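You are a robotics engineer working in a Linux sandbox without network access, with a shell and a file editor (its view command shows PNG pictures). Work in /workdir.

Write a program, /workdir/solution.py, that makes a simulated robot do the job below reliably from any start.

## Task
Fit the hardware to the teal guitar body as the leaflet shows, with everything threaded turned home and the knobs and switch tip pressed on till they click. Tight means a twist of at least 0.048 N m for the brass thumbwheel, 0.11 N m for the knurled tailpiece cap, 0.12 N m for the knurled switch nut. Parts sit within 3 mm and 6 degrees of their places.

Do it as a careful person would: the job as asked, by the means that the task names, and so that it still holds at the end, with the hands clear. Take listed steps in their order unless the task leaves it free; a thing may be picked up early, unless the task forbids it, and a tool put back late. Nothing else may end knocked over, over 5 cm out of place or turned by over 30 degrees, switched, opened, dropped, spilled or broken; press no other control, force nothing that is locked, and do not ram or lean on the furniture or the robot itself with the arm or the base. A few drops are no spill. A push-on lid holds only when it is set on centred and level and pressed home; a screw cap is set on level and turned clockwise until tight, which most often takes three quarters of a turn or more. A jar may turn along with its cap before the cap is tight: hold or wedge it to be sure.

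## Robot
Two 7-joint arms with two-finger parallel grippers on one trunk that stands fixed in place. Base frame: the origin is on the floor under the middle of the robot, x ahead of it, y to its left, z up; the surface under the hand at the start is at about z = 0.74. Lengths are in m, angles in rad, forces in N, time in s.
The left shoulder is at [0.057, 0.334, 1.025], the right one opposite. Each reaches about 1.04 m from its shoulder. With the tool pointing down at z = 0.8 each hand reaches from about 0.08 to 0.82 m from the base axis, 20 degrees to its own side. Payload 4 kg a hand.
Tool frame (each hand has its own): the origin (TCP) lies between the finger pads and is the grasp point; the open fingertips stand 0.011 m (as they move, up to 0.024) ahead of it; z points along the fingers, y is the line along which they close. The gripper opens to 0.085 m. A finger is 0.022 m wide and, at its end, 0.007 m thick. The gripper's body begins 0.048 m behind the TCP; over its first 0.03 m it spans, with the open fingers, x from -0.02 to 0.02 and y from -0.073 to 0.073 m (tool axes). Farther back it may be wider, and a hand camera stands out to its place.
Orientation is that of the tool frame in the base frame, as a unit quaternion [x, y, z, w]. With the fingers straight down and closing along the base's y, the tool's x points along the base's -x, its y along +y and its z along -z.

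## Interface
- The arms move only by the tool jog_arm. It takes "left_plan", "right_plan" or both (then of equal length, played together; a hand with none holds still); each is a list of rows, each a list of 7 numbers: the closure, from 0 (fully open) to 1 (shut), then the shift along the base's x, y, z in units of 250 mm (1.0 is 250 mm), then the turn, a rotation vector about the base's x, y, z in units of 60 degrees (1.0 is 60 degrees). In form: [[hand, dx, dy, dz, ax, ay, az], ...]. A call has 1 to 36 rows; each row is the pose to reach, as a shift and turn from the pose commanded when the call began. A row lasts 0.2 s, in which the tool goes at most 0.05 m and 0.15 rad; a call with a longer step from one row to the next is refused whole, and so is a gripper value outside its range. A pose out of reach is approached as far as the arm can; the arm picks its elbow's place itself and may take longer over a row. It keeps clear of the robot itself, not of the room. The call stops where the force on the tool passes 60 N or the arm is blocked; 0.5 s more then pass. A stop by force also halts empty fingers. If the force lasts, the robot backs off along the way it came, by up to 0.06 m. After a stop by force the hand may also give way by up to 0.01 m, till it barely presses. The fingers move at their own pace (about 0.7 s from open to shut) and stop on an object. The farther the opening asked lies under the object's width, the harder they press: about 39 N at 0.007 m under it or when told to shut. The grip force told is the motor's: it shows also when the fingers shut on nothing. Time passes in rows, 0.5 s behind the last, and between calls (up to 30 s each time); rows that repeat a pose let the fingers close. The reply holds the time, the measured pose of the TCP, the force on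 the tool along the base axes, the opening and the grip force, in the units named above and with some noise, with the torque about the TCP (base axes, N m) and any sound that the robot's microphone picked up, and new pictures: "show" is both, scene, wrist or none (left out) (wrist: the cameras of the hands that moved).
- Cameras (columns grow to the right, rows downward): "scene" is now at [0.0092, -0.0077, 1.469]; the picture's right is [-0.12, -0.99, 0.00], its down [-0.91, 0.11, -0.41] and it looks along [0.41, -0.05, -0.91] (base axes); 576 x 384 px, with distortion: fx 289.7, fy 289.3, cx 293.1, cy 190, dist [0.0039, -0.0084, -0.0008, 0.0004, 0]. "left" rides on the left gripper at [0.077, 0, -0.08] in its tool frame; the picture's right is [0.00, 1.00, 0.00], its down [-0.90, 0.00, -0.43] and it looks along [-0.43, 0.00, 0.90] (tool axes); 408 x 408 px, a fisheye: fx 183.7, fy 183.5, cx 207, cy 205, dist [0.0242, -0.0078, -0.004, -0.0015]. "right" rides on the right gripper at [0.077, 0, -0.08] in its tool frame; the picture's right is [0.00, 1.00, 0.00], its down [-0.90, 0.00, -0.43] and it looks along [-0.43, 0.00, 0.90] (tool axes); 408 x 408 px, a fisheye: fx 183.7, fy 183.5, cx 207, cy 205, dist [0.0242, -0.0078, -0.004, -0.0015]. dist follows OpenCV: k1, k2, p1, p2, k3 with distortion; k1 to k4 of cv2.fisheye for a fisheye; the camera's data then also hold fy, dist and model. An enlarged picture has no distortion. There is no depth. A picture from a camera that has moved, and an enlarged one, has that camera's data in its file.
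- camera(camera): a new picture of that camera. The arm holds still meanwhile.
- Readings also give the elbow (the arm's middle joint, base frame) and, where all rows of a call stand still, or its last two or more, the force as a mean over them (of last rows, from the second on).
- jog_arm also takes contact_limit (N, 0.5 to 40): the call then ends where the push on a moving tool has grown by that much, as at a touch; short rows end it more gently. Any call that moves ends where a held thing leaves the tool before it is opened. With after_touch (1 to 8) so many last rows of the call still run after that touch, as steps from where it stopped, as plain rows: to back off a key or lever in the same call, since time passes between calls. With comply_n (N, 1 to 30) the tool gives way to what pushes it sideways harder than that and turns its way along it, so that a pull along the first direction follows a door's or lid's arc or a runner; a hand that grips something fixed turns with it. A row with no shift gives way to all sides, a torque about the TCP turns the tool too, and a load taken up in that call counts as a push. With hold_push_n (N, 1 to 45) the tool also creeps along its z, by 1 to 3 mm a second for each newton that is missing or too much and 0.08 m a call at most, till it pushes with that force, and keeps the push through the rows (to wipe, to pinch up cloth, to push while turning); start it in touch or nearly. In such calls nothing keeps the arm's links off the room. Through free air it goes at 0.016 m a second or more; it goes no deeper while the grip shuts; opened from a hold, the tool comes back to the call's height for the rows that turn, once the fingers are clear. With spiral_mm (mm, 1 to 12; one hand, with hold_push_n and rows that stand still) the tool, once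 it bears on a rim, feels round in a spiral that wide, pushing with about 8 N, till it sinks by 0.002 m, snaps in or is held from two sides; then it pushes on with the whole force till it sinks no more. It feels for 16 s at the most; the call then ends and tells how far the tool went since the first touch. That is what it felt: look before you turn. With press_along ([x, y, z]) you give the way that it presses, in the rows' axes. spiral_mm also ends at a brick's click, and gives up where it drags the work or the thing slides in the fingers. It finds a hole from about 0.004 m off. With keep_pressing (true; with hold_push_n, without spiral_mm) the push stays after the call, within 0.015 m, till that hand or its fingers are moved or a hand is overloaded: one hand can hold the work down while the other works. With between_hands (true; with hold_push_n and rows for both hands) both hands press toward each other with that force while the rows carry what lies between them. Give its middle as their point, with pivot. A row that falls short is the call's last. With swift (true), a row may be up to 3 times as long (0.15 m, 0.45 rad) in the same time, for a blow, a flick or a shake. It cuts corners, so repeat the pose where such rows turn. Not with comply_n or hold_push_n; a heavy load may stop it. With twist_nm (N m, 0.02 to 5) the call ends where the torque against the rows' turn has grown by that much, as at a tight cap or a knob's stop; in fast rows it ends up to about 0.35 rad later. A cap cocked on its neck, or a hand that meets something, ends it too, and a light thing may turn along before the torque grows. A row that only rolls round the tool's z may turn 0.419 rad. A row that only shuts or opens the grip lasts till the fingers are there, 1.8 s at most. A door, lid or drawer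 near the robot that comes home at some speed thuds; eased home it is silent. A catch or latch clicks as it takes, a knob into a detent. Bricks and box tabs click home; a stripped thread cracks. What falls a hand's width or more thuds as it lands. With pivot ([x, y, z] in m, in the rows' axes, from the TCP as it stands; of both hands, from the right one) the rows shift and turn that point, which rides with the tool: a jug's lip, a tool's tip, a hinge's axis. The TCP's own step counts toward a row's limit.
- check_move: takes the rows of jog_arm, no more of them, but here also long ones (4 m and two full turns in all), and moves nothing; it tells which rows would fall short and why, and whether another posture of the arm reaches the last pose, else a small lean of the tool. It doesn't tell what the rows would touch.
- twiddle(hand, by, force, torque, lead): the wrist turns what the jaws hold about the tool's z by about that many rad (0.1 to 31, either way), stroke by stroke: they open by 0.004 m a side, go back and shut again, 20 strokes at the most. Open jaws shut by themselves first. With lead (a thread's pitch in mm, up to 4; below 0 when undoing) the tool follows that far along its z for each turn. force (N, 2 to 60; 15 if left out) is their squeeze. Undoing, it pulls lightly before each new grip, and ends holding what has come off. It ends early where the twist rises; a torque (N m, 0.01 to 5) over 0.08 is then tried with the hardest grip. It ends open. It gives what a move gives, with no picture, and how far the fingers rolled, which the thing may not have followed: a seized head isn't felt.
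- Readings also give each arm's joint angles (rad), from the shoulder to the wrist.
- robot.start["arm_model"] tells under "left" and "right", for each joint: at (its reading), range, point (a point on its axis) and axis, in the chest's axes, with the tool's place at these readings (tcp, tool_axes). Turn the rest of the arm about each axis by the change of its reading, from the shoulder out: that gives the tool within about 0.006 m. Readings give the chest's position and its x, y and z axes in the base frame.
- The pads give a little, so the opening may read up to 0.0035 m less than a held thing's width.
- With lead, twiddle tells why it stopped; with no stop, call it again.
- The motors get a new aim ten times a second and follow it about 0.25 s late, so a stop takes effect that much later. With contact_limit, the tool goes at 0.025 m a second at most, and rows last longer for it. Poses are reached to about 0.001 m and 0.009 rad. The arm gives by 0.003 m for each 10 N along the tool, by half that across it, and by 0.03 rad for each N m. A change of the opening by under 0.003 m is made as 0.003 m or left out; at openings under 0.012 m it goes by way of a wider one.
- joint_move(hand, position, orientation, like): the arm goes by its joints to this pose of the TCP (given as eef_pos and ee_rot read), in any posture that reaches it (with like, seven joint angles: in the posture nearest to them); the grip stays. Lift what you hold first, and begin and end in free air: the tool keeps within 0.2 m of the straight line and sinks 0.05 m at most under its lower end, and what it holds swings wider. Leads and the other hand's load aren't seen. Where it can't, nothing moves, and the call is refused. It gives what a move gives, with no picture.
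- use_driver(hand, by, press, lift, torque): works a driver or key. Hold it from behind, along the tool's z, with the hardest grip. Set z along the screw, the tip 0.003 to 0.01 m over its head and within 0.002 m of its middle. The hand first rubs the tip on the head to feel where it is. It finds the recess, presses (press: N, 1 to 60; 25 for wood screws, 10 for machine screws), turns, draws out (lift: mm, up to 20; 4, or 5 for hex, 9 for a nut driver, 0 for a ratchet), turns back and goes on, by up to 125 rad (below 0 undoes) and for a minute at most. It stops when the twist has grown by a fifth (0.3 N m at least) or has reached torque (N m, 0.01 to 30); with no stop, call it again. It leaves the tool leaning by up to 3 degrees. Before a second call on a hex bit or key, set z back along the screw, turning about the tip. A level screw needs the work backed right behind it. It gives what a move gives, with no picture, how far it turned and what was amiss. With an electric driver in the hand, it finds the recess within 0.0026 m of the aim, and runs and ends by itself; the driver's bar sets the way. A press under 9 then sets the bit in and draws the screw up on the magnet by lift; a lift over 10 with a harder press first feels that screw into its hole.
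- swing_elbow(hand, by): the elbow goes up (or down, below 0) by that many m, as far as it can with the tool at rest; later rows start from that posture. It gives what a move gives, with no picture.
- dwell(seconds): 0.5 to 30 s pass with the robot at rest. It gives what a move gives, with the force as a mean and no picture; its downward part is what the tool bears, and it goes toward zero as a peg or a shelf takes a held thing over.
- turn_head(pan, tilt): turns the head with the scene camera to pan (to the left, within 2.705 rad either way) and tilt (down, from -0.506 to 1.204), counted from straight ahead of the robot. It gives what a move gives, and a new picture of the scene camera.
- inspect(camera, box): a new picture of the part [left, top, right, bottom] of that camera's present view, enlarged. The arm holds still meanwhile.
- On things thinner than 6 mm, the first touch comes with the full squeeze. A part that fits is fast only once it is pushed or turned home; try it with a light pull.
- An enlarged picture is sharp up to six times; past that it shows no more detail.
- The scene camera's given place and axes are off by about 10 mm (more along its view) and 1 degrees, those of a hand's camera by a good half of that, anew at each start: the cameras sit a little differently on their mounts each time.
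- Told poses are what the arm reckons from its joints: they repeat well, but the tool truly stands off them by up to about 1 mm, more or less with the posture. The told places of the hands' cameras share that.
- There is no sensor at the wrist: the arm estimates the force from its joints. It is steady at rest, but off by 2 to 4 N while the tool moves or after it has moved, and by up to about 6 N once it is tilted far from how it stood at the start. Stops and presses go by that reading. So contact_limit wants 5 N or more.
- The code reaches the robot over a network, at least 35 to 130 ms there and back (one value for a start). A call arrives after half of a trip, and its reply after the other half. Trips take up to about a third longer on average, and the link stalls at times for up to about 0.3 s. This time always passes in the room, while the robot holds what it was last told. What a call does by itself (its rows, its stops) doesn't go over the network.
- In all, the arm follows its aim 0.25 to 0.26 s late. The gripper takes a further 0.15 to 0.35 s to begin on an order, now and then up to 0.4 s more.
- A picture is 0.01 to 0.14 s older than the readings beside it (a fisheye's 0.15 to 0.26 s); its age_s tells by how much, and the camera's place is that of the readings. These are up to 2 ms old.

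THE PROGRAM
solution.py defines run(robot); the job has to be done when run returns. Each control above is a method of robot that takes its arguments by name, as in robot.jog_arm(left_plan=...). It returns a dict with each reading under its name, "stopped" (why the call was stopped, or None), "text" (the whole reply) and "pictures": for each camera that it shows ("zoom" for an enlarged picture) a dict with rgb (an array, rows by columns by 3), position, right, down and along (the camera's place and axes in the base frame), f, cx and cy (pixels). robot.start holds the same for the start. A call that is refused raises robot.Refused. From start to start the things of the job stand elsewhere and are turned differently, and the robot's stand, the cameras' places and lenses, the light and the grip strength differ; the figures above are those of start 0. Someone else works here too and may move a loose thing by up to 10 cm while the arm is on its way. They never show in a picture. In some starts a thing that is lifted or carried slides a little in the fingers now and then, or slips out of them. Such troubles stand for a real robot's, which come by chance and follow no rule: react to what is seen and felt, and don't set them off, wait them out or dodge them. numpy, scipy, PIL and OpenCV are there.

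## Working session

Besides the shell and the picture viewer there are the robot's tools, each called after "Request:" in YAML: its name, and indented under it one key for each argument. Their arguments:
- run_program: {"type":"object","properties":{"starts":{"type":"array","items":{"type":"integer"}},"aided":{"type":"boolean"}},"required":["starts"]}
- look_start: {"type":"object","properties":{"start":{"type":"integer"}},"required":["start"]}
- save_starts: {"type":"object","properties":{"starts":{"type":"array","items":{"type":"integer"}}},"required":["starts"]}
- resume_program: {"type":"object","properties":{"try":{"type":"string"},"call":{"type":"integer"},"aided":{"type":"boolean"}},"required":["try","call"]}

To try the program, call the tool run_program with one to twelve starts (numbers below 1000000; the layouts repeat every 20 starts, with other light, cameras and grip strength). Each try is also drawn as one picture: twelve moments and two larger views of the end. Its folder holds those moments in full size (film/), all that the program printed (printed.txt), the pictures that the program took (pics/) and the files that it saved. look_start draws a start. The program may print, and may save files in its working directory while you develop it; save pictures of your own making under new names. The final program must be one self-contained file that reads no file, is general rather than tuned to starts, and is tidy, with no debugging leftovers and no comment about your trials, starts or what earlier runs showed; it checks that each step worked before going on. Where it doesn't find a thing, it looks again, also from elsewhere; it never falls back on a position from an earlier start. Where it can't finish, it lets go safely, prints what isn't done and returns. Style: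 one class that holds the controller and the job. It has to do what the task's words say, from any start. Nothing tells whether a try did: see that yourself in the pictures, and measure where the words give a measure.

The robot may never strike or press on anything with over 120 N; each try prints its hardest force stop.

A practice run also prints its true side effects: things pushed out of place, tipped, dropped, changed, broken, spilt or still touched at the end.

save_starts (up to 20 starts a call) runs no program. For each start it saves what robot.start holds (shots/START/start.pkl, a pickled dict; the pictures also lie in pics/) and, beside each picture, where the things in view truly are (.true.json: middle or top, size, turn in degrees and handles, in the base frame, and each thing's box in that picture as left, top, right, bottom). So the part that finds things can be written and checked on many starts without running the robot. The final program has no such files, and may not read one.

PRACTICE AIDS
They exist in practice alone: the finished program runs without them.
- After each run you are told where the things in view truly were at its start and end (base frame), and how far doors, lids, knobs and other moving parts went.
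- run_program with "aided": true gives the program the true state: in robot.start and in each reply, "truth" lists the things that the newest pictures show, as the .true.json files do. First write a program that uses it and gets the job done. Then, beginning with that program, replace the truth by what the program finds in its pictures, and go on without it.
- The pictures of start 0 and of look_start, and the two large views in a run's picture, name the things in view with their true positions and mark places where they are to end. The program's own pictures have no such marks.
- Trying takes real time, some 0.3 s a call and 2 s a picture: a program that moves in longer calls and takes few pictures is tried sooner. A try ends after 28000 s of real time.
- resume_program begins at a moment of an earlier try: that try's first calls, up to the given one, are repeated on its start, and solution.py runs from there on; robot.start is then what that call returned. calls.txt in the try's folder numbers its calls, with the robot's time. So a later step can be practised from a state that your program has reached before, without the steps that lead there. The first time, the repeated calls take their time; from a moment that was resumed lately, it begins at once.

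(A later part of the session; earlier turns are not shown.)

```bash
cd /workdir && cat src/grasp.py
```

```text
    # ------------------------------------------------------------ picking up and setting down

    def plan_grasp(self, hand, part):
        return self.choose(hand, grasps_of(part.kind, part.pose), part)

    def lose(self, part):
        if part.pose is not None:
            part.last_pose = part.pose
        part.pose = None

    def locate(self, part, views, search):
        """Brings a loose part's pose up to date from close views, or gives it up as lost."""
        kind, floors = part.kind, floors_for(part.kind, self.floors(part.pose[:3, 3]))
        centre = shift(*middle_of(kind, part.pose))
        link = inverse(centre) @ part.pose
        seen = [sight(view, kind.solids, part.pose, ("thing", link), 2.0) for view in views]
        turns = [spin(z=a) for a in np.radians(np.arange(-12, 13, 3) if tilt_of(link) > 0.3 or not kind.round else [0])]
        moved = best_move(seen, {"thing": centre}, "thing", turns, lattice(search, search, 2, 1.0), 0.8) @ link
        near = [z for z in floors if abs(z - outline_of(kind, part.pose)[:, 2].min()) < 12] or floors
        others = [(p.kind.solids, p.pose) for p in self.parts if p is not part and p.pose is not None
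                  and norm(p.pose[:3, 3] - centre[:3, 3]) < kind.half[0] + p.kind.half[0] + 5]
        pose, fit = max((settle(kind, T, views, near, others) for T in (part.pose, moved)), key=lambda found: found[1])
        self.note("examined", kind.name, middle_of(kind, pose), middle_of(kind, pose) - centre[:3, 3], "tilt", math.degrees(tilt_of(pose)), "fit", fit, "colour", off_colour(kind, colour_of(kind, pose, views)))
        self.show("examine", views, [(kind.solids, pose)])
        fit -= 0.25 * off_colour(kind, colour_of(kind, pose, views))
        if fit < max(0.62 - 0.06 * part.searches, 0.45):
            self.mirages.append((kind, centre[:3, 3]))
            part.misses += 1
            self.lose(part)
            raise Setback(f"the {kind.name} isn't where it was expected")
        part.last_pose = part.pose if part.sided else part.last_pose
        part.pose = self.as_it_fell(part, pose)

    def pick(self, hand, part):
        """Takes up a loose part. Tells whether it is held so that it can go straight to its place."""
        kind = part.kind
        grasp = self.plan_grasp(hand, part)
        yaw = split_yaw(grasp.tool)[0] if grasp and part.misses % 2 == 0 else easy_yaw(hand, part.pose[:3, 3]) + 0.8 * math.sin(2 * part.misses)
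        self.open_to(hand, grasp.widths[0] if grasp else FULL_OPEN)
        views = self.views_round(hand, outline_of(kind, part.pose), yaw, 12)
        self.locate(part, views, 9)
        grasp = self.plan_grasp(hand, part) or self.make_room(hand, part)
        if grasp is None:
            raise Setback(f"there was no room for the fingers at the {kind.name}")
        self.open_to(hand, grasp.widths[0])
        depth = tip_reach(grasp.widths[1]) - outline_of(kind, inverse(grasp.tool) @ part.pose)[:, 2].min()
        self.travel(hand, self.raised(hand, grasp.tool @ shift(z=-depth - 7), 3, 2))
        views = [self.look(hand, outline_of(kind, part.pose), 10)]
        pose, fit = max((fit_part(kind, part.pose, views, STEADY, (reach, reach * 0.7, 1.2, 0.7, 0.5)) for reach in (1.5, 3.5)),
                        key=lambda found: found[1])
        self.note("hover", middle_of(kind, pose) - middle_of(kind, part.pose), "fit", fit, "yaw, tip", split_yaw(grasp.tool), "cost", grasp.cost, grasp.widths, grasp.direct, "depth", depth)
        self.show("hover", views[-1:], [(kind.solids, pose)])
        if fit < 0.45:
            part.misses += 1
            if fit < 0.25:
                self.lose(part)
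            raise Setback(f"the {kind.name} has moved")
        if other_way_round(kind, pose, views):
            part.pose = upended(kind, pose)
            raise Setback(f"the {kind.name} lies the other way round")
        goal, part.pose = pose @ inverse(part.pose) @ grasp.tool, pose
        short = self.feel(hand, goal, 4)
        if short > max(min(depth / 3, 3), 1.8):
            part.misses += 1
            raise Setback(f"the fingers met something above the {kind.name}")
        self.grip(hand, grasp.squeeze)
        self.note("gripped", self.width(hand), self.state[hand + "_grasp_force"], "short", short, twist_of(inverse(goal) @ self.tool(hand)) * [1, 1, 1, 57, 57, 57])
        part.in_hand, part.span = between_pads(kind, inverse(self.tool(hand)) @ pose), grasp.widths[1]
        self.held[hand], part.pose, part.last_pose = part, None, pose
        if not self.holding(hand):
            part.misses += 1
            raise Setback(f"the fingers missed the {kind.name}")
        if abs(middle_of(kind, pose)[2] - kind.height / 2 - self.table - BOARD_HEIGHT - STAND_HEIGHT) < 2 and kind.height < 7:
            self.fixtures.append(prism(apply(pose, kind.outline * (0.8, 0.8, 0))))
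        self.move(hand, shift(z=10) @ self.aim[hand], pace=0.2)
        return grasp.direct

    def fit_held(self, hand, view):
        """Finds how a part truly sits in the fingers. Tells how far that is from what was thought."""
        part = self.held[hand]
        kind, centre = part.kind, shift(*middle_of(part.kind, part.in_hand))
        link, solids = inverse(centre) @ part.in_hand, kind.solids
        if kind is PAD:
            solids = [block(*np.where(np.abs(part.in_hand[1, :2]) > 0.7, view.width / 2, kind.half), 0.5, 0, kind.wall[1])]

        def sighting(at):
            return [sight(view, solids, view.tool @ at @ link, (view.tool, "held", link), 1.0)]

        def fitted(start, spread):
            found = {"held": start}
            for reaches in ((2, 1.5), (1, 0.7, 0.5)):
                seen = sighting(found["held"])
                found = adjust(seen, found, {"held": (start, np.array(spread))}, reaches)
            return found["held"] @ link, support(seen, found)

        yaw = 1e-4 if kind.round else 0.005
        in_hand, fit = fitted(centre, [1, 0.3, 0.3, 0.003, 0.02, yaw])
        turns = [spin(y=a) for a in np.radians(np.arange(-40, 41, 5 if kind.round else 2.5))]
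        slid = best_move(sighting(centre), {"held": centre}, "held", turns, lattice(14, 0, 10, 1.0), 0.6)
        slid, slid_fit = fitted(slid, [3, 0.5, 3, 0.01, 0.1, 2 * yaw])
        self.note("in hand", middle_of(kind, in_hand) - centre[:3, 3], np.degrees(turn_of(in_hand @ inverse(part.in_hand))), fit, "| slid", middle_of(kind, slid) - centre[:3, 3], np.degrees(turn_of(slid @ inverse(part.in_hand))), slid_fit, "w", self.width(hand))
        if slid_fit > fit + 0.06 + 0.25 * norm(turn_of(slid @ inverse(in_hand))):
            in_hand, fit = slid, slid_fit
        self.show("held", [view], [(solids, view.tool @ in_hand)])
        if fit < 0.45:
            raise Setback(f"the {kind.name} wasn't made out in the fingers")
        change = np.linalg.norm(outline_of(kind, in_hand) - outline_of(kind, part.in_hand), axis=1).max()
        part.in_hand = in_hand
        return change

    def let_go(self, hand, gap=4.0):
        part = self.held[hand]
        part.pose = self.tool(hand) @ part.in_hand
        self.grip(hand, part.span + 2 * gap)
        self.held[hand] = None
        self.back_off(hand)

    def set_down(self, hand):
        """Puts the held part on a free spot of its board, as nearly upright as the hand can lean."""
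        part, board = self.held[hand], self.boards[hand]
        kind, floor = part.kind, board[2, 3] + BOARD_HEIGHT
        plan = landing(kind, part.in_hand, part.span)
        turn = np.cross(plan.up, -UP)
        level = DOWN @ pose(turn=turn * math.acos(-plan.up[2]) / max(norm(turn), 1e-9))
        lying = level @ part.in_hand
        level = shift(*-middle_of(kind, lying)[:2], plan.fall - outline_of(kind, lying)[:, 2].min()) @ level
        spots = apply(board, lattice(120, 60, 0, 20.0) + (0, 0, BOARD_HEIGHT + 1))
        free = (self.headroom(list(spots[:, None]), kind.half[0] + np.arange(5, 50, 10)) > 0).sum(axis=0)
        costs = 3.0 * (5 - free) + 30 * (free == 0) + np.linalg.norm(spots - board[:3, 3], axis=1) / 60
        options = []
        for i, yaw in itertools.product(costs.argsort()[:30], np.arange(24) * math.pi / 12):
            tool = shift(*spots[i, :2], floor) @ spin(z=yaw) @ level
            turned = abs(wrap(heading((tool @ part.in_hand)[:3, 2]) - easy_yaw(hand, spots[i]))) * (plan.tilt > kind.rights)
            folded = max(370 - norm(to_wrist(hand, tool)), 0)
            options.append(Record(tool=tool, widths=(part.span + 3,), cost=costs[i] + 1.5 * turned + 0.08 * folded))
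        spot = self.choose(hand, options)
        if spot is None:
            raise Setback(f"there is no room to set the {kind.name} down")
        self.note("setting down", kind.name, "lean", math.degrees(math.acos(-plan.up[2])), "tilt", plan.tilt, "fall", plan.fall, "yaw, tip", split_yaw(spot.tool), spot.tool[:3, 3], "cost", spot.cost)
        self.carry(hand, self.raised(hand, shift(z=12) @ spot.tool, 8, 2))
        self.feel(hand, shift(z=-0.8) @ spot.tool, 2, limit=15.0)
        self.note("touched down", self.tool(hand)[2, 3] - spot.tool[2, 3], self.state[hand + "_joint angles"], self.width(hand), self.state[hand + "_ft_force"])
        self.let_go(hand, 1.6 if abs(plan.up[1]) > 0.3 else 4)
        if plan.up[2] > -0.7:
            self.cramped.add(hand)
        tilt = 0 if plan.tilt <= kind.rights else min(kind.rests, key=lambda rest: abs(rest - plan.tilt))
        part.pose = part.last_pose = lying_level(kind, part.pose, tilt, floor)

    def nudge_body(self, hand, spot, way):
        """Slides the body a little with the sides of the open fingers on its rim at a spot. Tells whether they had room."""
        tips = (*spot[:2], self.table + 29 + tip_reach(50))
        options = [Record(tool=upright(tips - gap * way, heading(side * way)), widths=(50,), cost=gap / 4, gap=gap)
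                   for side in (1, -1) for gap in (18, 22, 26)]
        start = self.choose(hand, options)
        if start is not None:
            self.open_to(hand, 50)
            self.travel(hand, self.raised(hand, start.tool, 5, 14))
            self.move(hand, start.tool, pace=0.2)
            self.move(hand, shift(*(start.gap - 11 + NUDGE) * way) @ start.tool, pace=0.06)
            self.note("nudged", self.state[hand + "_ft_force"], start.gap)
            self.nudged += NUDGE * way
            self.move_body(shift(*NUDGE * way) @ self.body)
            self.move(hand, start.tool, pace=0.3)
            self.refind_body(hand)
        return start is not None

    def drag(self, hand, part, step):
        """Slides a loose part over what it lies on, with the fingertips pressed on its top."""
        top = (*middle_of(part.kind, part.pose)[:2], outline_of(part.kind, part.pose)[:, 2].max() + tip_reach(12))
        tools, shares = [upright(top, yaw) for yaw in np.arange(12) * math.pi / 6], np.linspace(0, 1, int(norm(step) / 5) + 3)
        sweep = [np.vstack([apply(T, gripper_skin(12)) + share * step for share in shares[::2]]) for T in tools]
        rooms = self.headroom(sweep, [3], part)[0]
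        start = self.choose(hand, [Record(tool=T, widths=(12,), cost=0) for T, room in zip(tools, rooms) if room > 0], part)
        if start is None:
            raise Setback(f"the {part.kind.name} can't be slid")
        self.open_to(hand, 12)
        self.travel(hand, self.raised(hand, start.tool, 6, 3))
        pressed = shift(z=-3.5) @ start.tool
        self.jog(hand, self.path(hand, [pressed], 0.08))
        self.jog(hand, [shift(*share * step) @ pressed for share in shares])
        self.note("dragged", step, self.tool(hand)[:3, 3] - start.tool[:3, 3] - step, self.state[hand + "_ft_force"])
        part.pose = shift(*step) @ part.pose
        self.back_off(hand)

    def ledges(self, spot):
        """Poses along the edges of the surface that bears a spot, with x pointing outward."""
        board = min(self.boards.values(), key=lambda T: norm(T[:3, 3] - spot))
        if spot[2] > self.table + BODY_HEIGHT / 2:
            corners = apply(self.body, OUTLINE)
            edges = zip(corners, np.roll(corners, -1, axis=0))
        elif spot[2] > self.table + BOARD_HEIGHT / 2:
            edges = [apply(board, np.c_[edge, (BOARD_HEIGHT,) * 2]) for edge in BOARD_EDGES]
        else:
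            edges = [np.array([(board[0, 3] - BENCH_FRONT, spot[1] + y, self.table) for y in (200, -200)])]
        return [shift(*(a + share * (b - a))) @ spin(z=heading(b - a) - math.pi / 2)
                for a, b in edges for share in np.linspace(0, 1, int(norm(b - a) / 20) + 3)[1:-1]]

    def nearest_ledge(self, hand, part):
        """The edge to which a flat part is best slid, and the yaw of the tool that takes it there."""
        spot, ledges, options = part.pose[:3, 3], self.ledges(part.pose[:3, 3]), []
        ways = np.array([np.linspace(spot, ledge[:3, 3], 12) for ledge in ledges])
        ways[..., 2] = spot[2] + 1.5
        blocked = (self.headroom(list(ways.reshape(-1, 1, 3)), [part.kind.half[0] + 2], part) < 0).reshape(len(ledges), -1)
        for ledge, share in zip(ledges, blocked.mean(axis=1)):
            cost = norm(ledge[:3, 3] - spot) * (0.05 + share) + 3 * (1 - unit(ledge[:3, 3] - spot) @ ledge[:3, 0])
            options += [Record(tool=upright(apply(ledge, (12, 0, 1 + tip_reach(38))), heading(side * ledge[:3, 0])),
                               widths=(38,), cost=cost, ledge=ledge, side=side) for side in (1, -1)]
        return self.choose(hand, options, part)

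    def overhang(self, hand, part):
        """Slides a washer, which gives the pads no hold where it lies flat, out over an edge.

        Over a low edge it tips and can be taken as usual. At a high one it stays level: the grasp for that is given.
        """
        plan, level = self.nearest_ledge(hand, part), part.pose[2, 3]
        if plan is None:
            return None
        ledge, search = plan.ledge, 18 if plan.ledge[2, 3] < self.table + 1 else 6
        inset = -9 if abs(ledge[2, 3] - self.table - BOARD_HEIGHT) < 1 else 2.3
        self.note("ledge", ledge[:3, 3], heading(ledge[:3, 0]), plan.cost, plan.side)
        for _ in range(9):
            self.open_to(hand, 40)
            views = self.views_round(hand, outline_of(part.kind, part.pose), heading(plan.side * ledge[:3, 0]), 30)
            self.locate(part, views, 9)
            if tilt_of(part.pose) > 0.2 or abs(part.pose[2, 3] - level) > 4:
                return self.plan_grasp(hand, part)
            step = (apply(ledge, (-search - 6, 0, 0)) - part.pose[:3, 3]) * (1, 1, 0)
            at = apply(inverse(ledge), part.pose[:3, 3])
            if at[0] > -search - 12 and abs(at[1]) < 12:
                (ledge, fit), search = fit_ledge(views, ledge @ shift(y=at[1]), search), 3
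                at = apply(inverse(ledge), part.pose[:3, 3])
                self.note("ledge seen", ledge[:3, 3], heading(ledge[:3, 0]), "fit", fit, "washer at", at)
                self.show("ledge", views, [([block(20, 30, 0.5, -1, 0, at=(-20, 0), rims=[1], sides=False)], ledge)])
                if fit < 0.4:
                    raise Setback("the edge beside the washer wasn't made out")
                if inset > 0 and at[0] > -inset - 1.4:
                    spot = apply(ledge, (12 + 0.3 * (part.misses % 4), at[1], tip_reach(28) - 4))
                    return Record(tool=upright(spot, heading(plan.side * ledge[:3, 0])), widths=(38, 28), squeeze=25, direct=True, cost=0)
                step = ledge[:3, 0] * (-inset - at[0])
            self.drag(hand, part, step * min(1, 110 / norm(step)))
        return None

    def make_room(self, hand, part):
        """Deals with a part that the fingers can't get at, by shifting the body, a neighbour or the part itself."""
        if part.kind is WASHER and tilt_of(part.pose) < 0.2:
            return self.overhang(hand, part)
        middle, outline = middle_of(part.kind, part.pose), outline_of(part.kind, part.pose)
        way = unit((self.body[:3, 3] - middle) * (1, 1, 0))
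        if 0 < beyond_rim(self.body, middle) < 32 and norm(self.nudged + NUDGE * way) < 1.6 * NUDGE:
            rim = next(spot for spot in middle + np.outer(np.arange(500), way) if beyond_rim(self.body, spot) < 0)
            if self.nudge_body(hand, rim, way):
                return None
        part.misses += 1
        for other in sorted(self.loose(), key=lambda p: math.inf if p.pose is None else norm(p.pose[:3, 3] - middle)):
            if other is not part and other.pose is not None and norm(other.pose[:3, 3] - middle) < 40 + other.kind.half[0]:
                if self.plan_grasp(hand, other) and other.misses < 2:
                    other.misses += 1
                    self.pick(hand, other)
                    return self.set_down(hand)
        outline[:, 2] = outline[:, 2].min() + 2
        steps = [apply(spin(z=a), (r, 0, 0)) for r in (8, 16, 28) for a in np.arange(12) * math.pi / 6 + part.misses]
        free = (self.headroom([outline + step for step in steps], (1, 5, 10, 15, 20, 30), part) > 0).sum(axis=0)
        return self.drag(hand, part, steps[free.argmax()])

    def loose(self):
        return [part for part in self.parts if not any(seat.part is part for seat in self.seats)]
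```

```bash
cd /workdir && cat src/job.py src/end.py
```

```text
    # ------------------------------------------------------------ setting in place

    def place_of(self, seat):
        """A seat's pose on the bench. A ring goes round its pickup wherever in the cavity that sits."""
        place = self.body @ seat.pose
        if seat.kind is RING:
            for under in self.seats:
                if under.part and under.kind in (BLACK, SILVER) and (under.pose[:2, 3] == seat.pose[:2, 3]).all():
                    turn = wrap(heading((inverse(place) @ under.part.pose)[:3, 0]), math.pi)
                    place = placed(place @ spin(z=turn), (*middle_of(under.kind, under.part.pose)[:2], place[2, 3]))
        return place

    def laid_on(self, seat):
        """Where a part comes to rest when it is only laid on its seat."""
        return shift(z=seat.rest - seat.pose[2, 3]) @ self.place_of(seat)

    def plan_entry(self, hand, seat, in_hand, span, angles=None):
        """The tool's pose when it lets a part go on its seat, turned to leave the hand most room."""
        skin, laid, options = gripper_skin(span), self.laid_on(seat), []
        for angle in angles or np.arange(0, 2 * math.pi, math.pi / 12 if seat.kind.round else math.pi):
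            tool = laid @ spin(z=angle) @ inverse(in_hand)
            above = max(self.body[2, 3] + 0.5 - apply(tool, skin)[:, 2].min(), 0)
            if above < max(seat.entry - seat.rest - 2, 0.5) and tool[2, 2] < -0.85:
                options.append(Record(tool=shift(z=above) @ tool, widths=(span + 8, span), angle=angle,
                                      foot=seat.rest + above, cost=0))
        return self.choose(hand, options)

    def sight_seat(self, views, seat, search, carried=()):
        """Brings the body's pose, and that of a pickup in the seat, up to date. Tells whether the views bear it out."""
        spot = seat.pose[:3, 3]
        body, fit = self.fit_body(views, spot, 60, search, carried)
        self.note("target", apply(body, spot) - apply(self.body, spot), math.degrees(turn_of(body @ inverse(self.body))[2]), "fit", fit)
        self.show("target", views[-2:], [(BODY, body)])
        if fit < 0.4 or support([sight(views[-1], BODY, body, others=[*carried, *self.fitted()])], {"thing": body}) < 0.25:
            return False
        self.move_body(body)
        for under in self.seats:
            if seat.kind is RING and under.part and under.kind in (BLACK, SILVER) and (under.pose[:2, 3] == spot[:2]).all():
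                under.part.pose, fit = fit_part(under.kind, under.part.pose, views, LEVEL, others=[(BODY, body), *carried])
                self.note("pickup", twist_of(inverse(self.body @ under.pose) @ under.part.pose), fit)
        return True

    def mouth_of(self, seat):
        """The corners of the space through which a part goes onto its seat."""
        a, b = seat.kind.half
        return apply(self.body @ shift(*seat.pose[:2, 3]), list(itertools.product((-a, a), (-b, b), (0, seat.entry))))

    def view_seat(self, hand, seat, part):
        """Close views of a seat from the hand, still empty, turned as it will bring the part."""
        grasp, entry = self.plan_grasp(hand, part), None
        if grasp and grasp.direct:
            entry = self.plan_entry(hand, seat, inverse(grasp.tool) @ part.pose, grasp.widths[1])
        self.open_to(hand, FULL_OPEN)
        for attempt in range(2):
            if attempt:
                self.refind_body(hand)
            mouth = self.mouth_of(seat)
            views = self.views_round(hand, mouth, split_yaw(entry.tool)[0] if entry else easy_yaw(hand, mouth[0]), 10)
            if self.sight_seat(views, seat, 5):
                return views
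        raise Setback(f"the place for the {seat.kind.name} wasn't made out")

    def line_up(self, hand, seat, views):
        """Brings the held part over its seat, with both in one picture. Gives the plan for lowering it."""
        part, kind = self.held[hand], seat.kind
        top = max([seat.entry] + [s.z[-1] for s in FITTINGS if norm(s.at - seat.pose[:2, 3]) < 3])
        for _ in range(4):
            entry = self.plan_entry(hand, seat, part.in_hand, part.span)
            if entry is None:
                break
            self.carry(hand, shift(z=top + 9 - entry.foot) @ entry.tool)
            view = self.look(hand, np.vstack([self.mouth_of(seat), outline_of(kind, self.tool(hand) @ part.in_hand)]), 8)
            if self.fit_held(hand, view) < 2.5:
                if not self.sight_seat(views + [view], seat, 0, [(kind.solids, view.tool @ part.in_hand)]):
                    raise Setback("the body has moved")
                entry = self.plan_entry(hand, seat, part.in_hand, part.span, [entry.angle])
                if entry:
                    return entry
        raise Setback(f"the {kind.name} can't go on as it is held")

    def circle(self, hand, radius):
        """Rubs the held part round on what it stands on, so that it can slip in."""
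        centre = self.aim[hand]
        rows = [shift(radius * min(i / 3, 1) * math.cos(i * 0.7), radius * min(i / 3, 1) * math.sin(i * 0.7), -3) @ centre for i in range(12)]
        self.jog(hand, rows + [shift(z=-3) @ centre, shift(z=-1) @ centre])

    def insert(self, hand, seat, entry):
        """Lowers the held part onto its seat, feeling round for the way in where it catches, and lets it go."""
        part, kind, clicks = self.held[hand], seat.kind, self.clicks
        self.move(hand, shift(z=seat.entry + 3 - entry.foot) @ entry.tool, pace=0.15)
        self.note("over entry", twist_of(inverse(entry.tool) @ self.tool(hand)) * [1, 1, 1, 57, 57, 57], "yaw", split_yaw(entry.tool)[0])
        shallow, threaded = seat.entry - entry.foot < 2, bool(seat.twist and kind.flips)
        for radius in (0, 1.2, 2.0, 2.8, 3.6):
            if radius:
                self.circle(hand, radius)
            self.feel(hand, placed(self.aim[hand], (*self.aim[hand][:2, 3], entry.tool[2, 3] - 2 - 2.5 * threaded)), 1.8, 1)
            foot = entry.foot + self.tool(hand)[2, 3] - entry.tool[2, 3]
            self.note("lowered", radius, "foot", foot, "wanted", entry.foot, self.tool(hand)[:2, 3] - entry.tool[:2, 3], self.state[hand + "_ft_force"], self.width(hand))
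            entered = foot < (entry.foot + 1.5 if shallow else seat.entry - 1.3)
            if entered and (radius or (foot < entry.foot + 1.8 and not shallow)):
                break
        if not entered or not self.holding(hand):
            raise Setback(f"the {kind.name} didn't go on")
        if threaded and foot < seat.rest - 2.4:
            part.in_hand, part.sided = righted(kind, part.in_hand), True
            raise Setback(f"the {kind.name} slides over its thread and must be turned over")
        if kind is TIP:
            start = self.aim[hand]
            self.jog(hand, [shift(z=z) @ start for z in np.linspace(0, seat.pose[2, 3] - 8 - foot, 8)])
            self.note("pushed", entry.foot + self.tool(hand)[2, 3] - entry.tool[2, 3], self.state[hand + "_ft_force"], self.clicks - clicks)
            self.jog(hand, [placed(start, (*start[:2, 3], self.tool(hand)[2, 3]))])
        self.let_go(hand)
        self.lay(seat, part, entry.angle)
        seat.felt = seat.pressed and self.clicks > clicks
        seat.fast |= seat.felt

    def lay(self, seat, part, angle=0.0):
        """Takes a part to lie on its seat."""
        part.pose, part.sided = self.laid_on(seat) @ spin(z=angle), False
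        seat.part, seat.fast, seat.felt = part, seat.rest == seat.pose[2, 3], False

    def unseat(self, seat, why):
        """Takes a part to be loose again."""
        seat.part.misses += 1
        seat.part = None
        raise Setback(f"the {seat.kind.name} {why}")

    # ------------------------------------------------------------ making fast

    def screw(self, hand, seat):
        """Turns a threaded part down in long light strokes, then tightens it till the wrist feels the twist."""
        part, span = seat.part, seat.kind.span
        spot = (*part.pose[:2, 3], self.body[2, 3] + seat.tips + tip_reach(span))
        centre = upright(spot, easy_yaw(hand, spot))
        self.open_to(hand, span + 8)
        self.travel(hand, self.raised(hand, centre, 3, 2))
        centre = centre @ spin(z=-SIDE[hand] * self.state[hand + "_joint angles"][6])
        self.move(hand, placed(centre, self.aim[hand][:3, 3]))
        if self.feel(hand, centre, 4) > 2:
            raise Setback(f"the fingers didn't get round the {seat.kind.name}")
        loose, light = self.closure[hand], 1 - (span - 3.5) / FULL_OPEN
        rolls = [(a, 0, loose) for a in 0.385 * np.arange(1, 8)] + [(2.695, 0, light), (2.695, -1, light)]
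        rolls += [(a, -1, light) for a in 0.385 * np.arange(6, -8, -1)] + [(-2.695, -1, loose), (-2.695, 0, loose)]
        rolls += [(a, 0, loose) for a in 0.385 * np.arange(-6, 1)]
        for _ in range(5 if part.pose[2, 3] > self.body[2, 3] + seat.pose[2, 3] + 1.5 else 0):
            start = self.aim[hand]
            stopped = self.jog(hand, [start @ shift(z=-down) @ spin(z=-a) for a, down, _ in rolls], [grip for *_, grip in rolls])
            self.note("strokes", stopped, self.tool(hand)[:3, 3] - centre[:3, 3], self.state[hand + "_joint angles"][6], self.state[hand + "_ft_force"])
            if stopped:
                raise Setback(f"turning the {seat.kind.name} was stopped: {stopped}")
        part.pose = placed(part.pose, (*part.pose[:2, 3], self.body[2, 3] + seat.pose[2, 3]))
        stops = []
        while len(stops) < 6 and stops[-2:] != [True, True]:
            stops.append("twist" in (self.act("twiddle", hand=hand, by=8.0, force=15, torque=seat.twist, lead=0.3) or ""))
            self.aim[hand] = self.tool(hand)
            self.note("twiddled", self.tool(hand)[:3, 3] - centre[:3, 3], self.width(hand))
            self.open_to(hand, span + 9)
            if self.tool(hand)[2, 3] > centre[2, 3] + 0.8 or not stops[-1]:
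                self.move(hand, placed(self.aim[hand], centre[:3, 3]))
        self.back_off(hand, 35)
        if not any(stops):
            part.sided = seat.kind.flips
            part.pose = part.last_pose = upended(seat.kind, part.pose) if part.sided else part.pose
            self.unseat(seat, "turns without getting tight")
        if stops[-2:] != [True, True]:
            raise Setback(f"the {seat.kind.name} didn't come tight")
        seat.felt = True

    def press(self, hand, seat):
        """Pushes a knob or the tip on with the shut fingertips till it clicks."""
        part = seat.part
        spot = (*part.pose[:2, 3], self.body[2, 3] + seat.pose[2, 3] + seat.kind.height + tip_reach(0))
        home = upright(spot, split_yaw(self.aim[hand])[0])
        self.travel(hand, self.raised(hand, home, 6, 12))
        self.grip(hand, 0)
        clicks = self.clicks
        short = self.feel(hand, shift(z=-3.2) @ home, 2, 1)
        self.note("touched top", self.tool(hand)[2, 3] - home[2, 3], short)
        if short < 0.8:
            self.lose(part)
            self.unseat(seat, "has come off")
        for depth in (11, 4, 4, 4, 4, 4):
            stopped = self.jog(hand, [shift(z=-min(2.5 * i, depth)) @ self.aim[hand] for i in range(1, depth // 2 + 2)])
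            self.note("pressed", self.tool(hand)[2, 3] - home[2, 3], self.state[hand + "_ft_force"], self.clicks - clicks, stopped)
            if stopped or self.clicks > clicks or self.state[hand + "_ft_force"][2] > 40:
                break
        sunk = self.tool(hand)[2, 3] < home[2, 3] - 0.3
        self.back_off(hand, 55)
        self.open_to(hand, 40)
        seat.felt = self.clicks > clicks
        if not seat.felt and not sunk:
            raise Setback(f"the {seat.kind.name} didn't click")

    def misplacement(self, kind, T, place):
        """How far off a place a part is, as a share of what is allowed."""
        off = inverse(place) @ righted(kind, T)
        turned = 0 if kind.round else wrap(heading(off[:3, 0]), math.pi)
        return max(norm(middle_of(kind, off) - UP * kind.height / 2) / 3, math.degrees(math.hypot(tilt_of(off), turned)) / 6)

    def check(self, hand, seat):
        """Looks whether a part sits in its place. One that doesn't counts as loose again."""
        part, kind = seat.part, seat.kind
        place = seat.pose if seat.fast else shift(*seat.pose[:2, 3], seat.rest)
        part.pose = placed(part.pose, (*part.pose[:2, 3], self.body[2, 3] + place[2, 3]))
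        outline, yaw = outline_of(kind, part.pose), split_yaw(self.aim[hand])[0]
        self.open_to(hand, max(kind.span + 14, 40))
        self.station(hand, middle_of(kind, part.pose) + apply(spin(z=yaw), (45, 0, 160)), yaw)
        views = [self.look(hand, outline, 12)]
        others = [([BODY[0]] + RECESSES, self.body)] + self.fitted(seat)
        pose, fit = fit_part(kind, part.pose, views, LEVEL, others=others)
        self.note("checked", twist_of(inverse(self.body @ place) @ pose)[:3], self.misplacement(kind, pose, self.body @ place), "fit", fit, "colour", off_colour(kind, colour_of(kind, pose, views)))
        self.show("check", views, [(kind.solids, pose)])
        if fit < 0.72 or self.misplacement(kind, pose, self.body @ place) > 0.6:
            views += self.views_round(hand, outline, yaw, 25)
            body, body_fit = self.fit_body(views, seat.pose[:3, 3], 80, 4)
            if body_fit > 0.5:
                self.move_body(body)
            pose, fit = settle(kind, part.pose, views, [self.body[2, 3] + place[2, 3]], others)
            self.note("checked again", twist_of(inverse(self.body @ place) @ pose) * [1, 1, 1, 57, 57, 57], self.misplacement(kind, pose, self.body @ place), "fit", fit, body_fit)
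            self.show("recheck", views, [(kind.solids, pose)])
        if seat.felt:
            return
        if fit < 0.62:
            self.lose(part)
            self.unseat(seat, "isn't in its place")
        part.pose = pose
        if self.misplacement(kind, pose, self.body @ place) > 0.9:
            self.unseat(seat, "doesn't sit right")

    # ------------------------------------------------------------ the job

    def recover(self, hand):
        """Brings a hand out of a setback: clear of the work, with nothing between its fingers."""
        self.rest(1.5)
        part = self.held[hand]
        if part and not self.holding(hand):
            part.last_pose, part.sided, self.held[hand] = self.tool(hand) @ part.in_hand, False, None
            self.dropped = part
        if self.held[hand] is None:
            self.grip(hand, max(self.width(hand) + 6, part.span + 4 if part else 0))
        if self.headroom([apply(self.tool(hand), self.bulk(hand))], [10]).min() < 12 or part:
            self.back_off(hand)
        if self.held[hand]:
            self.unwind(hand)
            self.set_down(hand)

    def next_part(self, hand, kind):
        """A loose part of that kind: first one that has gone astray, else the easiest to take."""
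        loose = [p for p in self.loose() if p.kind is kind]
        astray = [p for p in loose if p.last_pose is not None]
        known = [p for p in loose if p.pose is not None]
        part = min(astray or known or loose, key=lambda p: p.misses + (0 if p.pose is None else tilt_of(p.pose)))
        if part.pose is None:
            self.search(hand, part)
        return part

    def fit(self, hand, seat):
        """Takes a seat as far on toward done as it goes."""
        part, self.dropped = self.dropped, None
        if part and part.kind is seat.kind and norm((part.last_pose - self.place_of(seat))[:2, 3]) < 15:
            self.lay(seat, part)
            self.check(hand, seat)
        if seat.part is None:
            part = self.next_part(hand, seat.kind)
            views = self.view_seat(hand, seat, part) if tilt_of(part.pose) < 0.8 else None
            if not self.pick(hand, part) or views is None:
                return self.set_down(hand)
            self.insert(hand, seat, self.line_up(hand, seat, views))
        if not seat.fast:
            (self.press if seat.pressed else self.screw)(hand, seat)
            seat.fast = True
        self.check(hand, seat)
        seat.done = True

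    def persist(self, hand, step, done, attempts):
        """Repeats a step till it is done, recovering from each setback."""
        shaken = False
        for _ in range(attempts):
            try:
                if shaken:
                    self.recover(hand)
                shaken = False
                self.take_turn(hand)
                step()
            except (Setback, ValueError, cv2.error) as setback:
                print(f"Setback: {setback}.")
                self.note("SETBACK", setback, "" if isinstance(setback, Setback) else traceback.format_exc())
                shaken = True
            if not shaken and done():
                return True
        return False

    def get_ready(self, hand):
        if hand == HANDS[0]:
            self.find_body(hand)
        self.calibrate(hand)
        if not self.fixtures:
            self.station(hand, (*(self.body[:2, 3] + (40, 0)), self.table + 380), lean=-0.8)
            self.fixtures += find_leaflet(self.look(hand), self.body, self.table)
        self.take_stock(hand)

    def work(self):
        for hand in HANDS:
            if not self.persist(hand, lambda: self.get_ready(hand), lambda: True, 3):
                return
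        for seat in self.seats:
            hand = seat.kind.hand
            self.note("=====", seat.kind.name, self.seats.index(seat))
            if not self.persist(hand, lambda: self.fit(hand, seat), lambda: seat.done, 24):
                self.persist(hand, lambda: self.recover(hand), lambda: True, 2)
                return

    def finish(self):
        """Takes both hands clear and tells what is left undone."""
        for hand in sorted(self.working):
            self.persist(hand, lambda: self.park(hand), lambda: True, 3)
        undone = [seat.kind.name for seat in self.seats if not seat.done]
        print("Not done: " + ", ".join(undone) + "." if undone else "All parts are fitted.")


def run(robot):
    job = GuitarJob(robot)
    job.work()
    job.finish()
```

```bash
cd /workdir && cat src/see.py devtail.py
```

```text
    # ------------------------------------------------------------ looking

    def camera(self, hand):
        return self.tool(hand) @ CAMERA_MOUNT @ inverse(self.correction[hand])

    def look(self, hand, points=None, margin=8.0):
        """A picture from a hand's camera at rest, enlarged to the points if any are given."""
        if self.state["time"] - self.moved_at < 0.4:
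            self.rest()
        if points is None:
            picture = self.call("camera", camera=hand)["pictures"][hand]
        else:
            seen, size = apply(inverse(self.camera(hand)), np.atleast_2d(points)), np.array(self.fisheye[hand].size)
            pixels = np.clip(project(self.fisheye[hand], seen), 0, size)
            pad = margin * self.fisheye[hand].fx / np.linalg.norm(seen, axis=1).min()
            half = np.clip(np.ptp(pixels, axis=0).max() / 2 + pad, 34, 140)
            middle = np.clip((pixels.min(axis=0) + pixels.max(axis=0)) / 2, half, size - half)
            box = [int(round(v)) for v in (*(middle - half), *(middle + half))]
            picture = self.call("inspect", camera=hand, box=box)["pictures"]["zoom"]
        image, grain = prepare(picture["rgb"])
        told = camera_pose(picture)
        tool = told @ inverse(CAMERA_MOUNT)
        change = tool[:3, 3] - self.tool(hand)[:3, 3]
        self.bias[hand] += change
        self.aim[hand] = shift(*change) @ self.aim[hand]
        return Record(stop=self.moved_at, told=told, tool=tool, camera=told @ inverse(self.correction[hand]),
                      width=self.width(hand), lens=lens_of(picture), rgb=picture["rgb"], image=image, grain=grain)

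    def station(self, hand, eye, yaw=0.0, lean=0.0):
        """Takes a hand's camera to `eye`, or as near as there is reach and room."""
        T = upright((0, 0, 0), yaw, lean)
        T = within_reach(hand, placed(T, np.array(eye, float) - apply(T, CAMERA_MOUNT[:3, 3])), 30)
        self.travel(hand, within_reach(hand, self.raised(hand, T, 15), 10))

    def views_round(self, hand, points, yaw, margin=8.0):
        """Enlarged views of some points from two places, the tool pointing down with that yaw."""
        middle, views = (points.min(axis=0) + points.max(axis=0)) / 2, []
        for offset in ((-28, 50, 190), (12, -50, 190)):
            self.station(hand, middle + apply(spin(z=yaw), offset), yaw)
            views.append(self.look(hand, points, margin))
        return views

    def glimpse_body(self, view):
        """Lays the body's outline over what is teal in a wide picture: its pose and how well it fits."""
        cell, camera = 4.0, view.camera
        x, y = np.meshgrid(np.arange(100, 1000, cell), np.arange(-600, 600, cell), indexing="ij")
        pixels = project(view.lens, apply(inverse(camera), np.dstack([x, y, np.full(x.shape, self.table + 38)])))
        r, g, b = (sample(view.image, pixels) + 3).transpose(2, 0, 1)
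        teal = np.clip((g / r - 1.15) / 0.25, 0, 1) * (b < 1.2 * g) * in_frame(view.lens, pixels)
        best = 0.0, None
        for yaw in np.radians(np.arange(0, 360, 3)):
            corners = apply(spin(z=yaw), OUTLINE)[:, 1::-1] / cell + 65
            shape = cv2.fillPoly(np.zeros((131, 131), np.float32), [np.int32(corners * 16)], 1.0, shift=4)
            template = (2 * shape - cv2.dilate(shape, np.ones((11, 11), np.uint8))) / shape.sum()
            match = cv2.filter2D(teal.astype(np.float32), -1, template, borderType=cv2.BORDER_CONSTANT)
            i = np.unravel_index(match.argmax(), match.shape)
            if match[i] > best[0]:
                best = match[i], shift(x[i], y[i], self.table + BODY_HEIGHT) @ spin(z=yaw)
        return best

    def find_body(self, hand):
        for eye in ((480, 40, 1150), (420, 200, 1180), (420, -120, 1180), (620, 40, 1180)):
            self.station(hand, eye)
            share, T = self.glimpse_body(self.look(hand))
            if share > 0.55:
                return self.move_body(T)
        raise Setback("the guitar body wasn't found")

    def calibrate(self, hand):
        """Finds how the camera truly sits on the hand, from its own fingers and from the body's fittings."""
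        fingers, views = [], []
        stops = (((55, -60, 230), 0.0, 85), ((110, 110, 290), 0.0, 50), ((-20, 50, 200), -0.9 * SIDE[hand], 16))
        for i, (eye, yaw, width) in enumerate(stops):
            self.open_to(hand, width)
            self.station(hand, apply(self.body, eye), yaw)
            self.rest(1.0)
            points, tangents = finger_edges(self.width(hand))
            view = self.look(hand, apply(self.tool(hand), points), 12)
            fingers.append(Record(view=view, points=points, tangents=tangents, chain=["camera", inverse(CAMERA_MOUNT)]))
            for x, y, half in ((0, -105, 72), (-40, 5, 72), (-45, 122, 82)):
                views.append((self.look(hand, apply(self.body, (x, y, 0)), half), f"stop {i}"))
        priors = {"camera": (np.eye(4), [8] * 3 + [0.012] * 3)}
        found = {"camera": best_move(fingers, {"camera": np.eye(4)}, "camera", [np.eye(4)], lattice(15, 15, 18, 1.5), 1.0)}
        found = adjust(fingers, found, priors, (2, 1.5, 1, 0.7, 0.5))
        self.correction[hand] = found["camera"]

        def sightings():
            for view, _ in views:
                view.camera = view.told @ inverse(found["camera"])
            seen = [sight(view, BODY, found["body"], step=2.0) for view, _ in views]
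            for s, (view, stop) in zip(seen, views):
                s.chain = ["camera", inverse(view.told), stop, "body"]
            return seen

        found.update({stop: np.eye(4) for _, stop in views}, body=self.body)
        turns = [spin(z=a) for a in np.radians(np.arange(-4.5, 4.6, 1.5))]
        found["body"] = best_move(sightings(), found, "body", turns, lattice(15, 15, 6, 3.0), 2.0)
        priors["body"] = (found["body"], [5, 5, 5, 1e-4, 1e-4, 0.05])
        found = adjust(fingers + sightings(), found, priors, (5, 4, 3, 2, 2, 1.5))
        priors.update({stop: (np.eye(4), [0.1] * 3 + [1e-6] * 3) for _, stop in views})
        seen = sightings()
        found = adjust(fingers + seen, found, priors, (1.5, 1, 0.7, 0.5, 0.5))
        self.note("calibrated", hand, twist_of(found["camera"]) * [1, 1, 1, 200, 200, 200], twist_of(found["body"]), support(fingers, found), support(seen, found), [found[f"stop {i}"][:3, 3] for i in range(3)])
        if min(support(fingers, found), support(seen, found)) < 0.35:
            raise Setback(f"the {hand} camera couldn't be calibrated")
        self.correction[hand], self.body = found["camera"], found["body"]
        self.table = self.body[2, 3] - BODY_HEIGHT

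    def move_body(self, T):
        """Takes a new pose for the body, and for all that is fitted to it."""
        for seat in self.seats:
            if seat.part:
                seat.part.pose = T @ inverse(self.body) @ seat.part.pose
        self.body = T

    def fitted(self, skip=None):
        return [(seat.kind.solids, seat.part.pose) for seat in self.seats if seat.part and seat is not skip]

    def fit_body(self, views, spot, radius, search, others=()):
        """The body's pose as the things round one spot on it give it, and how well the views bear it out."""
        centre = self.body @ shift(*spot[:2])
        things = [(BODY, self.body)] + (self.fitted() if radius > 100 else [])

        def sightings(at):
            moved = at @ inverse(centre)
            covers = [(solids, moved @ T) for solids, T in self.fitted()]
            seen = []
            for view, (solids, T) in itertools.product(views, things):
                s = sight(view, solids, moved @ T, ("body", inverse(centre) @ T), 1.0 + radius // 100,
                          [*others, *covers] if solids is BODY else [*others, (BODY, moved @ self.body)])
                near = np.linalg.norm(apply(inverse(centre) @ T, s.points)[:, :2], axis=1) < radius
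                s.points, s.tangents = s.points[near], s.tangents[near]
                seen.append(s)
            return seen

        seen, coarse = sightings(centre), search > 8
        turns = [spin(z=a) for a in np.radians(np.arange(-4.5, 4.6, 1.5) if coarse else [0])]
        start = best_move(seen, {"body": centre}, "body", turns, lattice(search, search, 0, 2 if coarse else 0.5), 1.5 if coarse else 0.3)
        priors = {"body": (start, [3, 3, 0.7, 1e-5, 1e-5, 0.03 if coarse else 0.003])}
        found = adjust(seen, {"body": start}, priors, (3, 2, 1.5) if coarse else (1.5, 1))
        seen = sightings(found["body"])
        found = adjust(seen, found, priors, (1, 0.7, 0.5))
        return found["body"] @ inverse(centre) @ self.body, support(seen, found)

    def refind_body(self, hand):
        self.find_body(hand)
        views = []
        for eye in ((55, -60, 290), (20, 90, 290)):
            self.station(hand, apply(self.body, eye))
            views += [self.look(hand, apply(self.body, (-30, y, 0)), 105) for y in (-70, 100)]
        body, fit = self.fit_body(views, np.zeros(2), 250, 16)
        self.note("body refound", twist_of(body), fit)
        self.show("body", views, [(BODY, body)])
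        if fit < 0.3:
            raise Setback("the guitar body wasn't made out")
        self.move_body(body)

    def survey(self, hand, low, high, height=370.0):
        """Enlarged pictures of a rectangle of the bench from three places above it."""
        counts = np.ceil((high - low) / 175 - 0.05).astype(int)
        size, views = (high - low) / counts, []
        for offset in ((0.055, -0.26), (0.055, 0.26), (-0.16, 0)):
            self.station(hand, (*((low + high) / 2 + height * np.array(offset)), self.table + height))
            for cell in np.ndindex(*counts):
                corners = [(*(low + size * np.add(cell, c)), self.table + 12) for c in np.ndindex(2, 2)]
                views.append(self.look(hand, corners, 3))
        return views

    def side_of(self, hand):
        """The stretch of bench beside the body that holds a hand's parts."""
        near, far = (200, 510) if hand == "left" else (-545, -215)
        return self.body[:2, 3] + (-200, near), self.body[:2, 3] + (315, far)

    def floors(self, spot=None):
        over_body = spot is not None and beyond_rim(self.body, spot) < 130
        return [self.table, self.table + BOARD_HEIGHT] + [self.body[2, 3]] * over_body

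    def possible(self, kind, T):
        """Whether a part could be there: borne by something, in nothing else, and not taken for one there before."""
        filling, middle = filling_of(kind, T), middle_of(kind, T)
        taken = inside(BODY, apply(inverse(self.body), filling), 0.5) * 2.5
        for part in self.parts:
            if part.pose is not None:
                taken += inside(part.kind.solids, apply(inverse(part.pose), filling), 0.5)
        errors = sum(other is kind and norm(middle - spot) < 5 for other, spot in self.mirages)
        return taken.mean() < 0.25 and errors < 2 and self.headroom([outline_of(kind, T)], [3]).min() < 11

    def as_it_fell(self, part, T):
        """Which way up a part is that looks the same either way, judging by the way in which it has toppled."""
        if part.sided:
            axis = part.last_pose[:3, 2]
            return righted(part.kind, T, axis - 0.05 * UP * (axis @ (middle_of(part.kind, T) - middle_of(part.kind, part.last_pose))))
        return righted(part.kind, T, UP + 0.3 * unit(T[:3, 3] - self.boards[part.kind.hand][:3, 3]))

    def seek(self, chart, views, parts, floors, effort=0, least=0.38):
        """Gives those parts their poses that a survey shows."""
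        for found in find_parts(chart, views, [part.kind for part in parts], floors, self.possible, effort, least):
            part = next(part for part in parts if part.kind is found.kind and part.pose is None)
            part.pose = self.as_it_fell(part, found.pose)
            self.note("found", part.kind.name, middle_of(part.kind, part.pose), "tilt", math.degrees(tilt_of(part.pose)), "fit", found.support, "effort", effort)

    def take_stock(self, hand):
        """Finds the board, the parts and the rag on one side."""
        low, high = self.side_of(hand)
        self.open_to(hand, FULL_OPEN)
        views = self.survey(hand, low, high)
        chart = chart_of(views, low - 15, high + 15, self.table + 14)
        board, fit = find_board(chart, views, self.table)
        if fit < 0.3:
            raise Setback(f"the {hand} board wasn't found")
        self.boards[hand] = placed(board, (*board[:2, 3], self.table))
        self.fixtures += find_rag(views, low, high + (150, 0), self.table)
        self.seek(chart, views, [part for part in self.parts if part.kind.hand == hand and part.pose is None], self.floors())
        self.show("stock", views, [(p.kind.solids, p.pose) for p in self.parts if p.pose is not None and p.kind.hand == hand])

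    def search(self, hand, part):
        """Looks for a part round where it was last seen, then farther, then all over; less fussily each time."""
        centre, height = self.body[:2, 3], 370 - 30 * (part.misses % 3)
        areas = [(*self.side_of(hand), height, 1), (centre + (-200, -20), centre + (230, 230), height, 1),
                 (centre + (-200, -230), centre + (230, 20), height, 1)]
        if part.last_pose is not None:
            spot = middle_of(part.kind, part.last_pose)[:2]
            areas = [(spot - r, spot + r, h, 2) for r, h in ((85, 270), (170, 340))] + areas
        self.open_to(hand, FULL_OPEN)
        for low, high, height, most in areas:
            views = self.survey(hand, low, high, height)
            chart = chart_of(views, low - 15, high + 15, self.table + 14)
            for effort in range(1, most + 1):
                if part.pose is None:
                    self.seek(chart, views, [part], self.floors((low + high) / 2), effort, max(0.63 - 0.08 * part.searches, 0.38))
            self.show("search", views, [(part.kind.solids, part.pose)] * (part.pose is not None))
            if part.pose is not None:
                return
        part.misses += 1
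        part.searches += 1
        raise Setback(f"the {part.kind.name} wasn't found")


import pickle, time, traceback
np.set_printoptions(precision=2, suppress=True, linewidth=220)
LOG = open('log.txt', 'w'); T0 = time.time(); SHOWN = []; CALLS = [0]
def pack(v): return {k: (vars(x) if k == 'lens' else x) for k, x in vars(v).items() if k not in ('image', 'field')}
def _note(self, *words):
    text = ' '.join(f'{w:.2f}' if isinstance(w, float) else f'{w[0]:.2f} {w[1]}' if isinstance(w, tuple) and len(w) == 2 and isinstance(w[1], np.ndarray) else str(w) for w in words)
    print(f"[{self.state['time']:.0f}s {time.time() - T0:.0f}r #{CALLS[0]}]", text, file=LOG, flush=True)
def _show(self, tag, views, items):
    ims = []
    for v in views:
        im = np.ascontiguousarray(cv2.resize(v.rgb[:, :, ::-1], (408, 408)))
        for sol, T in items:
            for u in project(v.lens, apply(inverse(v.camera) @ T, sight(v, sol, T, step=2.0).points)) * 408 / np.array(v.lens.size):
                if abs(u).max() < 1e4: cv2.circle(im, (int(u[0] * 8), int(u[1] * 8)), 4, (255, 0, 255), -1, cv2.LINE_AA, 3)
        ims.append(im)
    name = f"{len(SHOWN):03d}_{tag}"; SHOWN.append(name)
    cv2.imwrite(name + '.jpg', np.hstack(ims), [1, 88])
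    pickle.dump(dict(views=[{**pack(v), 'rgb': cv2.imencode('.jpg', v.rgb, [1, 97, cv2.IMWRITE_JPEG_SAMPLING_FACTOR, cv2.IMWRITE_JPEG_SAMPLING_FACTOR_444])[1]} for v in views], poses=[T for _, T in items], job=snapshot(self)), open(name + '.pkl', 'wb'))
    self.note('  ->', name)
def snapshot(j):
    P = {id(p): i for i, p in enumerate(j.parts)}
    return dict(correction=j.correction, bias=j.bias, aim=j.aim, closure=j.closure, table=j.table, body=j.body, boards=j.boards, fixtures=j.fixtures, working=j.working, nudged=j.nudged,
        held={h: P.get(id(p)) for h, p in j.held.items()}, parts=[{k: v for k, v in vars(p).items() if k != 'kind'} for p in j.parts],
        dropped=P.get(id(j.dropped)), seats=[(P.get(id(s.part)), s.fast, s.done) for s in j.seats], calls=CALLS[0], time=j.state['time'], mirages=[(k.name, s) for k, s in j.mirages])
def restore(j, d):
    for k in ('correction', 'bias', 'aim', 'closure', 'table', 'body', 'boards', 'fixtures', 'working', 'nudged'): setattr(j, k, d[k])
    for p, v in zip(j.parts, d['parts']): vars(p).update(v)
    j.held = {h: None if i is None else j.parts[i] for h, i in d['held'].items()}
    for s, (i, fast, done) in zip(j.seats, d['seats']): s.part, s.fast, s.done = None if i is None else j.parts[i], fast, done
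    return j
def _reply(self, name):
    lines = [l for l in self.state['text'].split('chest axes')[-1].split('\n')[1:] if l and 'so far' not in l and 'head pan' not in l and "force on the tool changed" not in l]
    if lines: self.note('   ', name, lines)
_call = GuitarJob.call
def _counted(self, name, **a):
    r = _call(self, name, **a); CALLS[0] += 1; return r
GuitarJob.note, GuitarJob.show, GuitarJob.note_reply, GuitarJob.call = _note, _show, _reply, _counted
```

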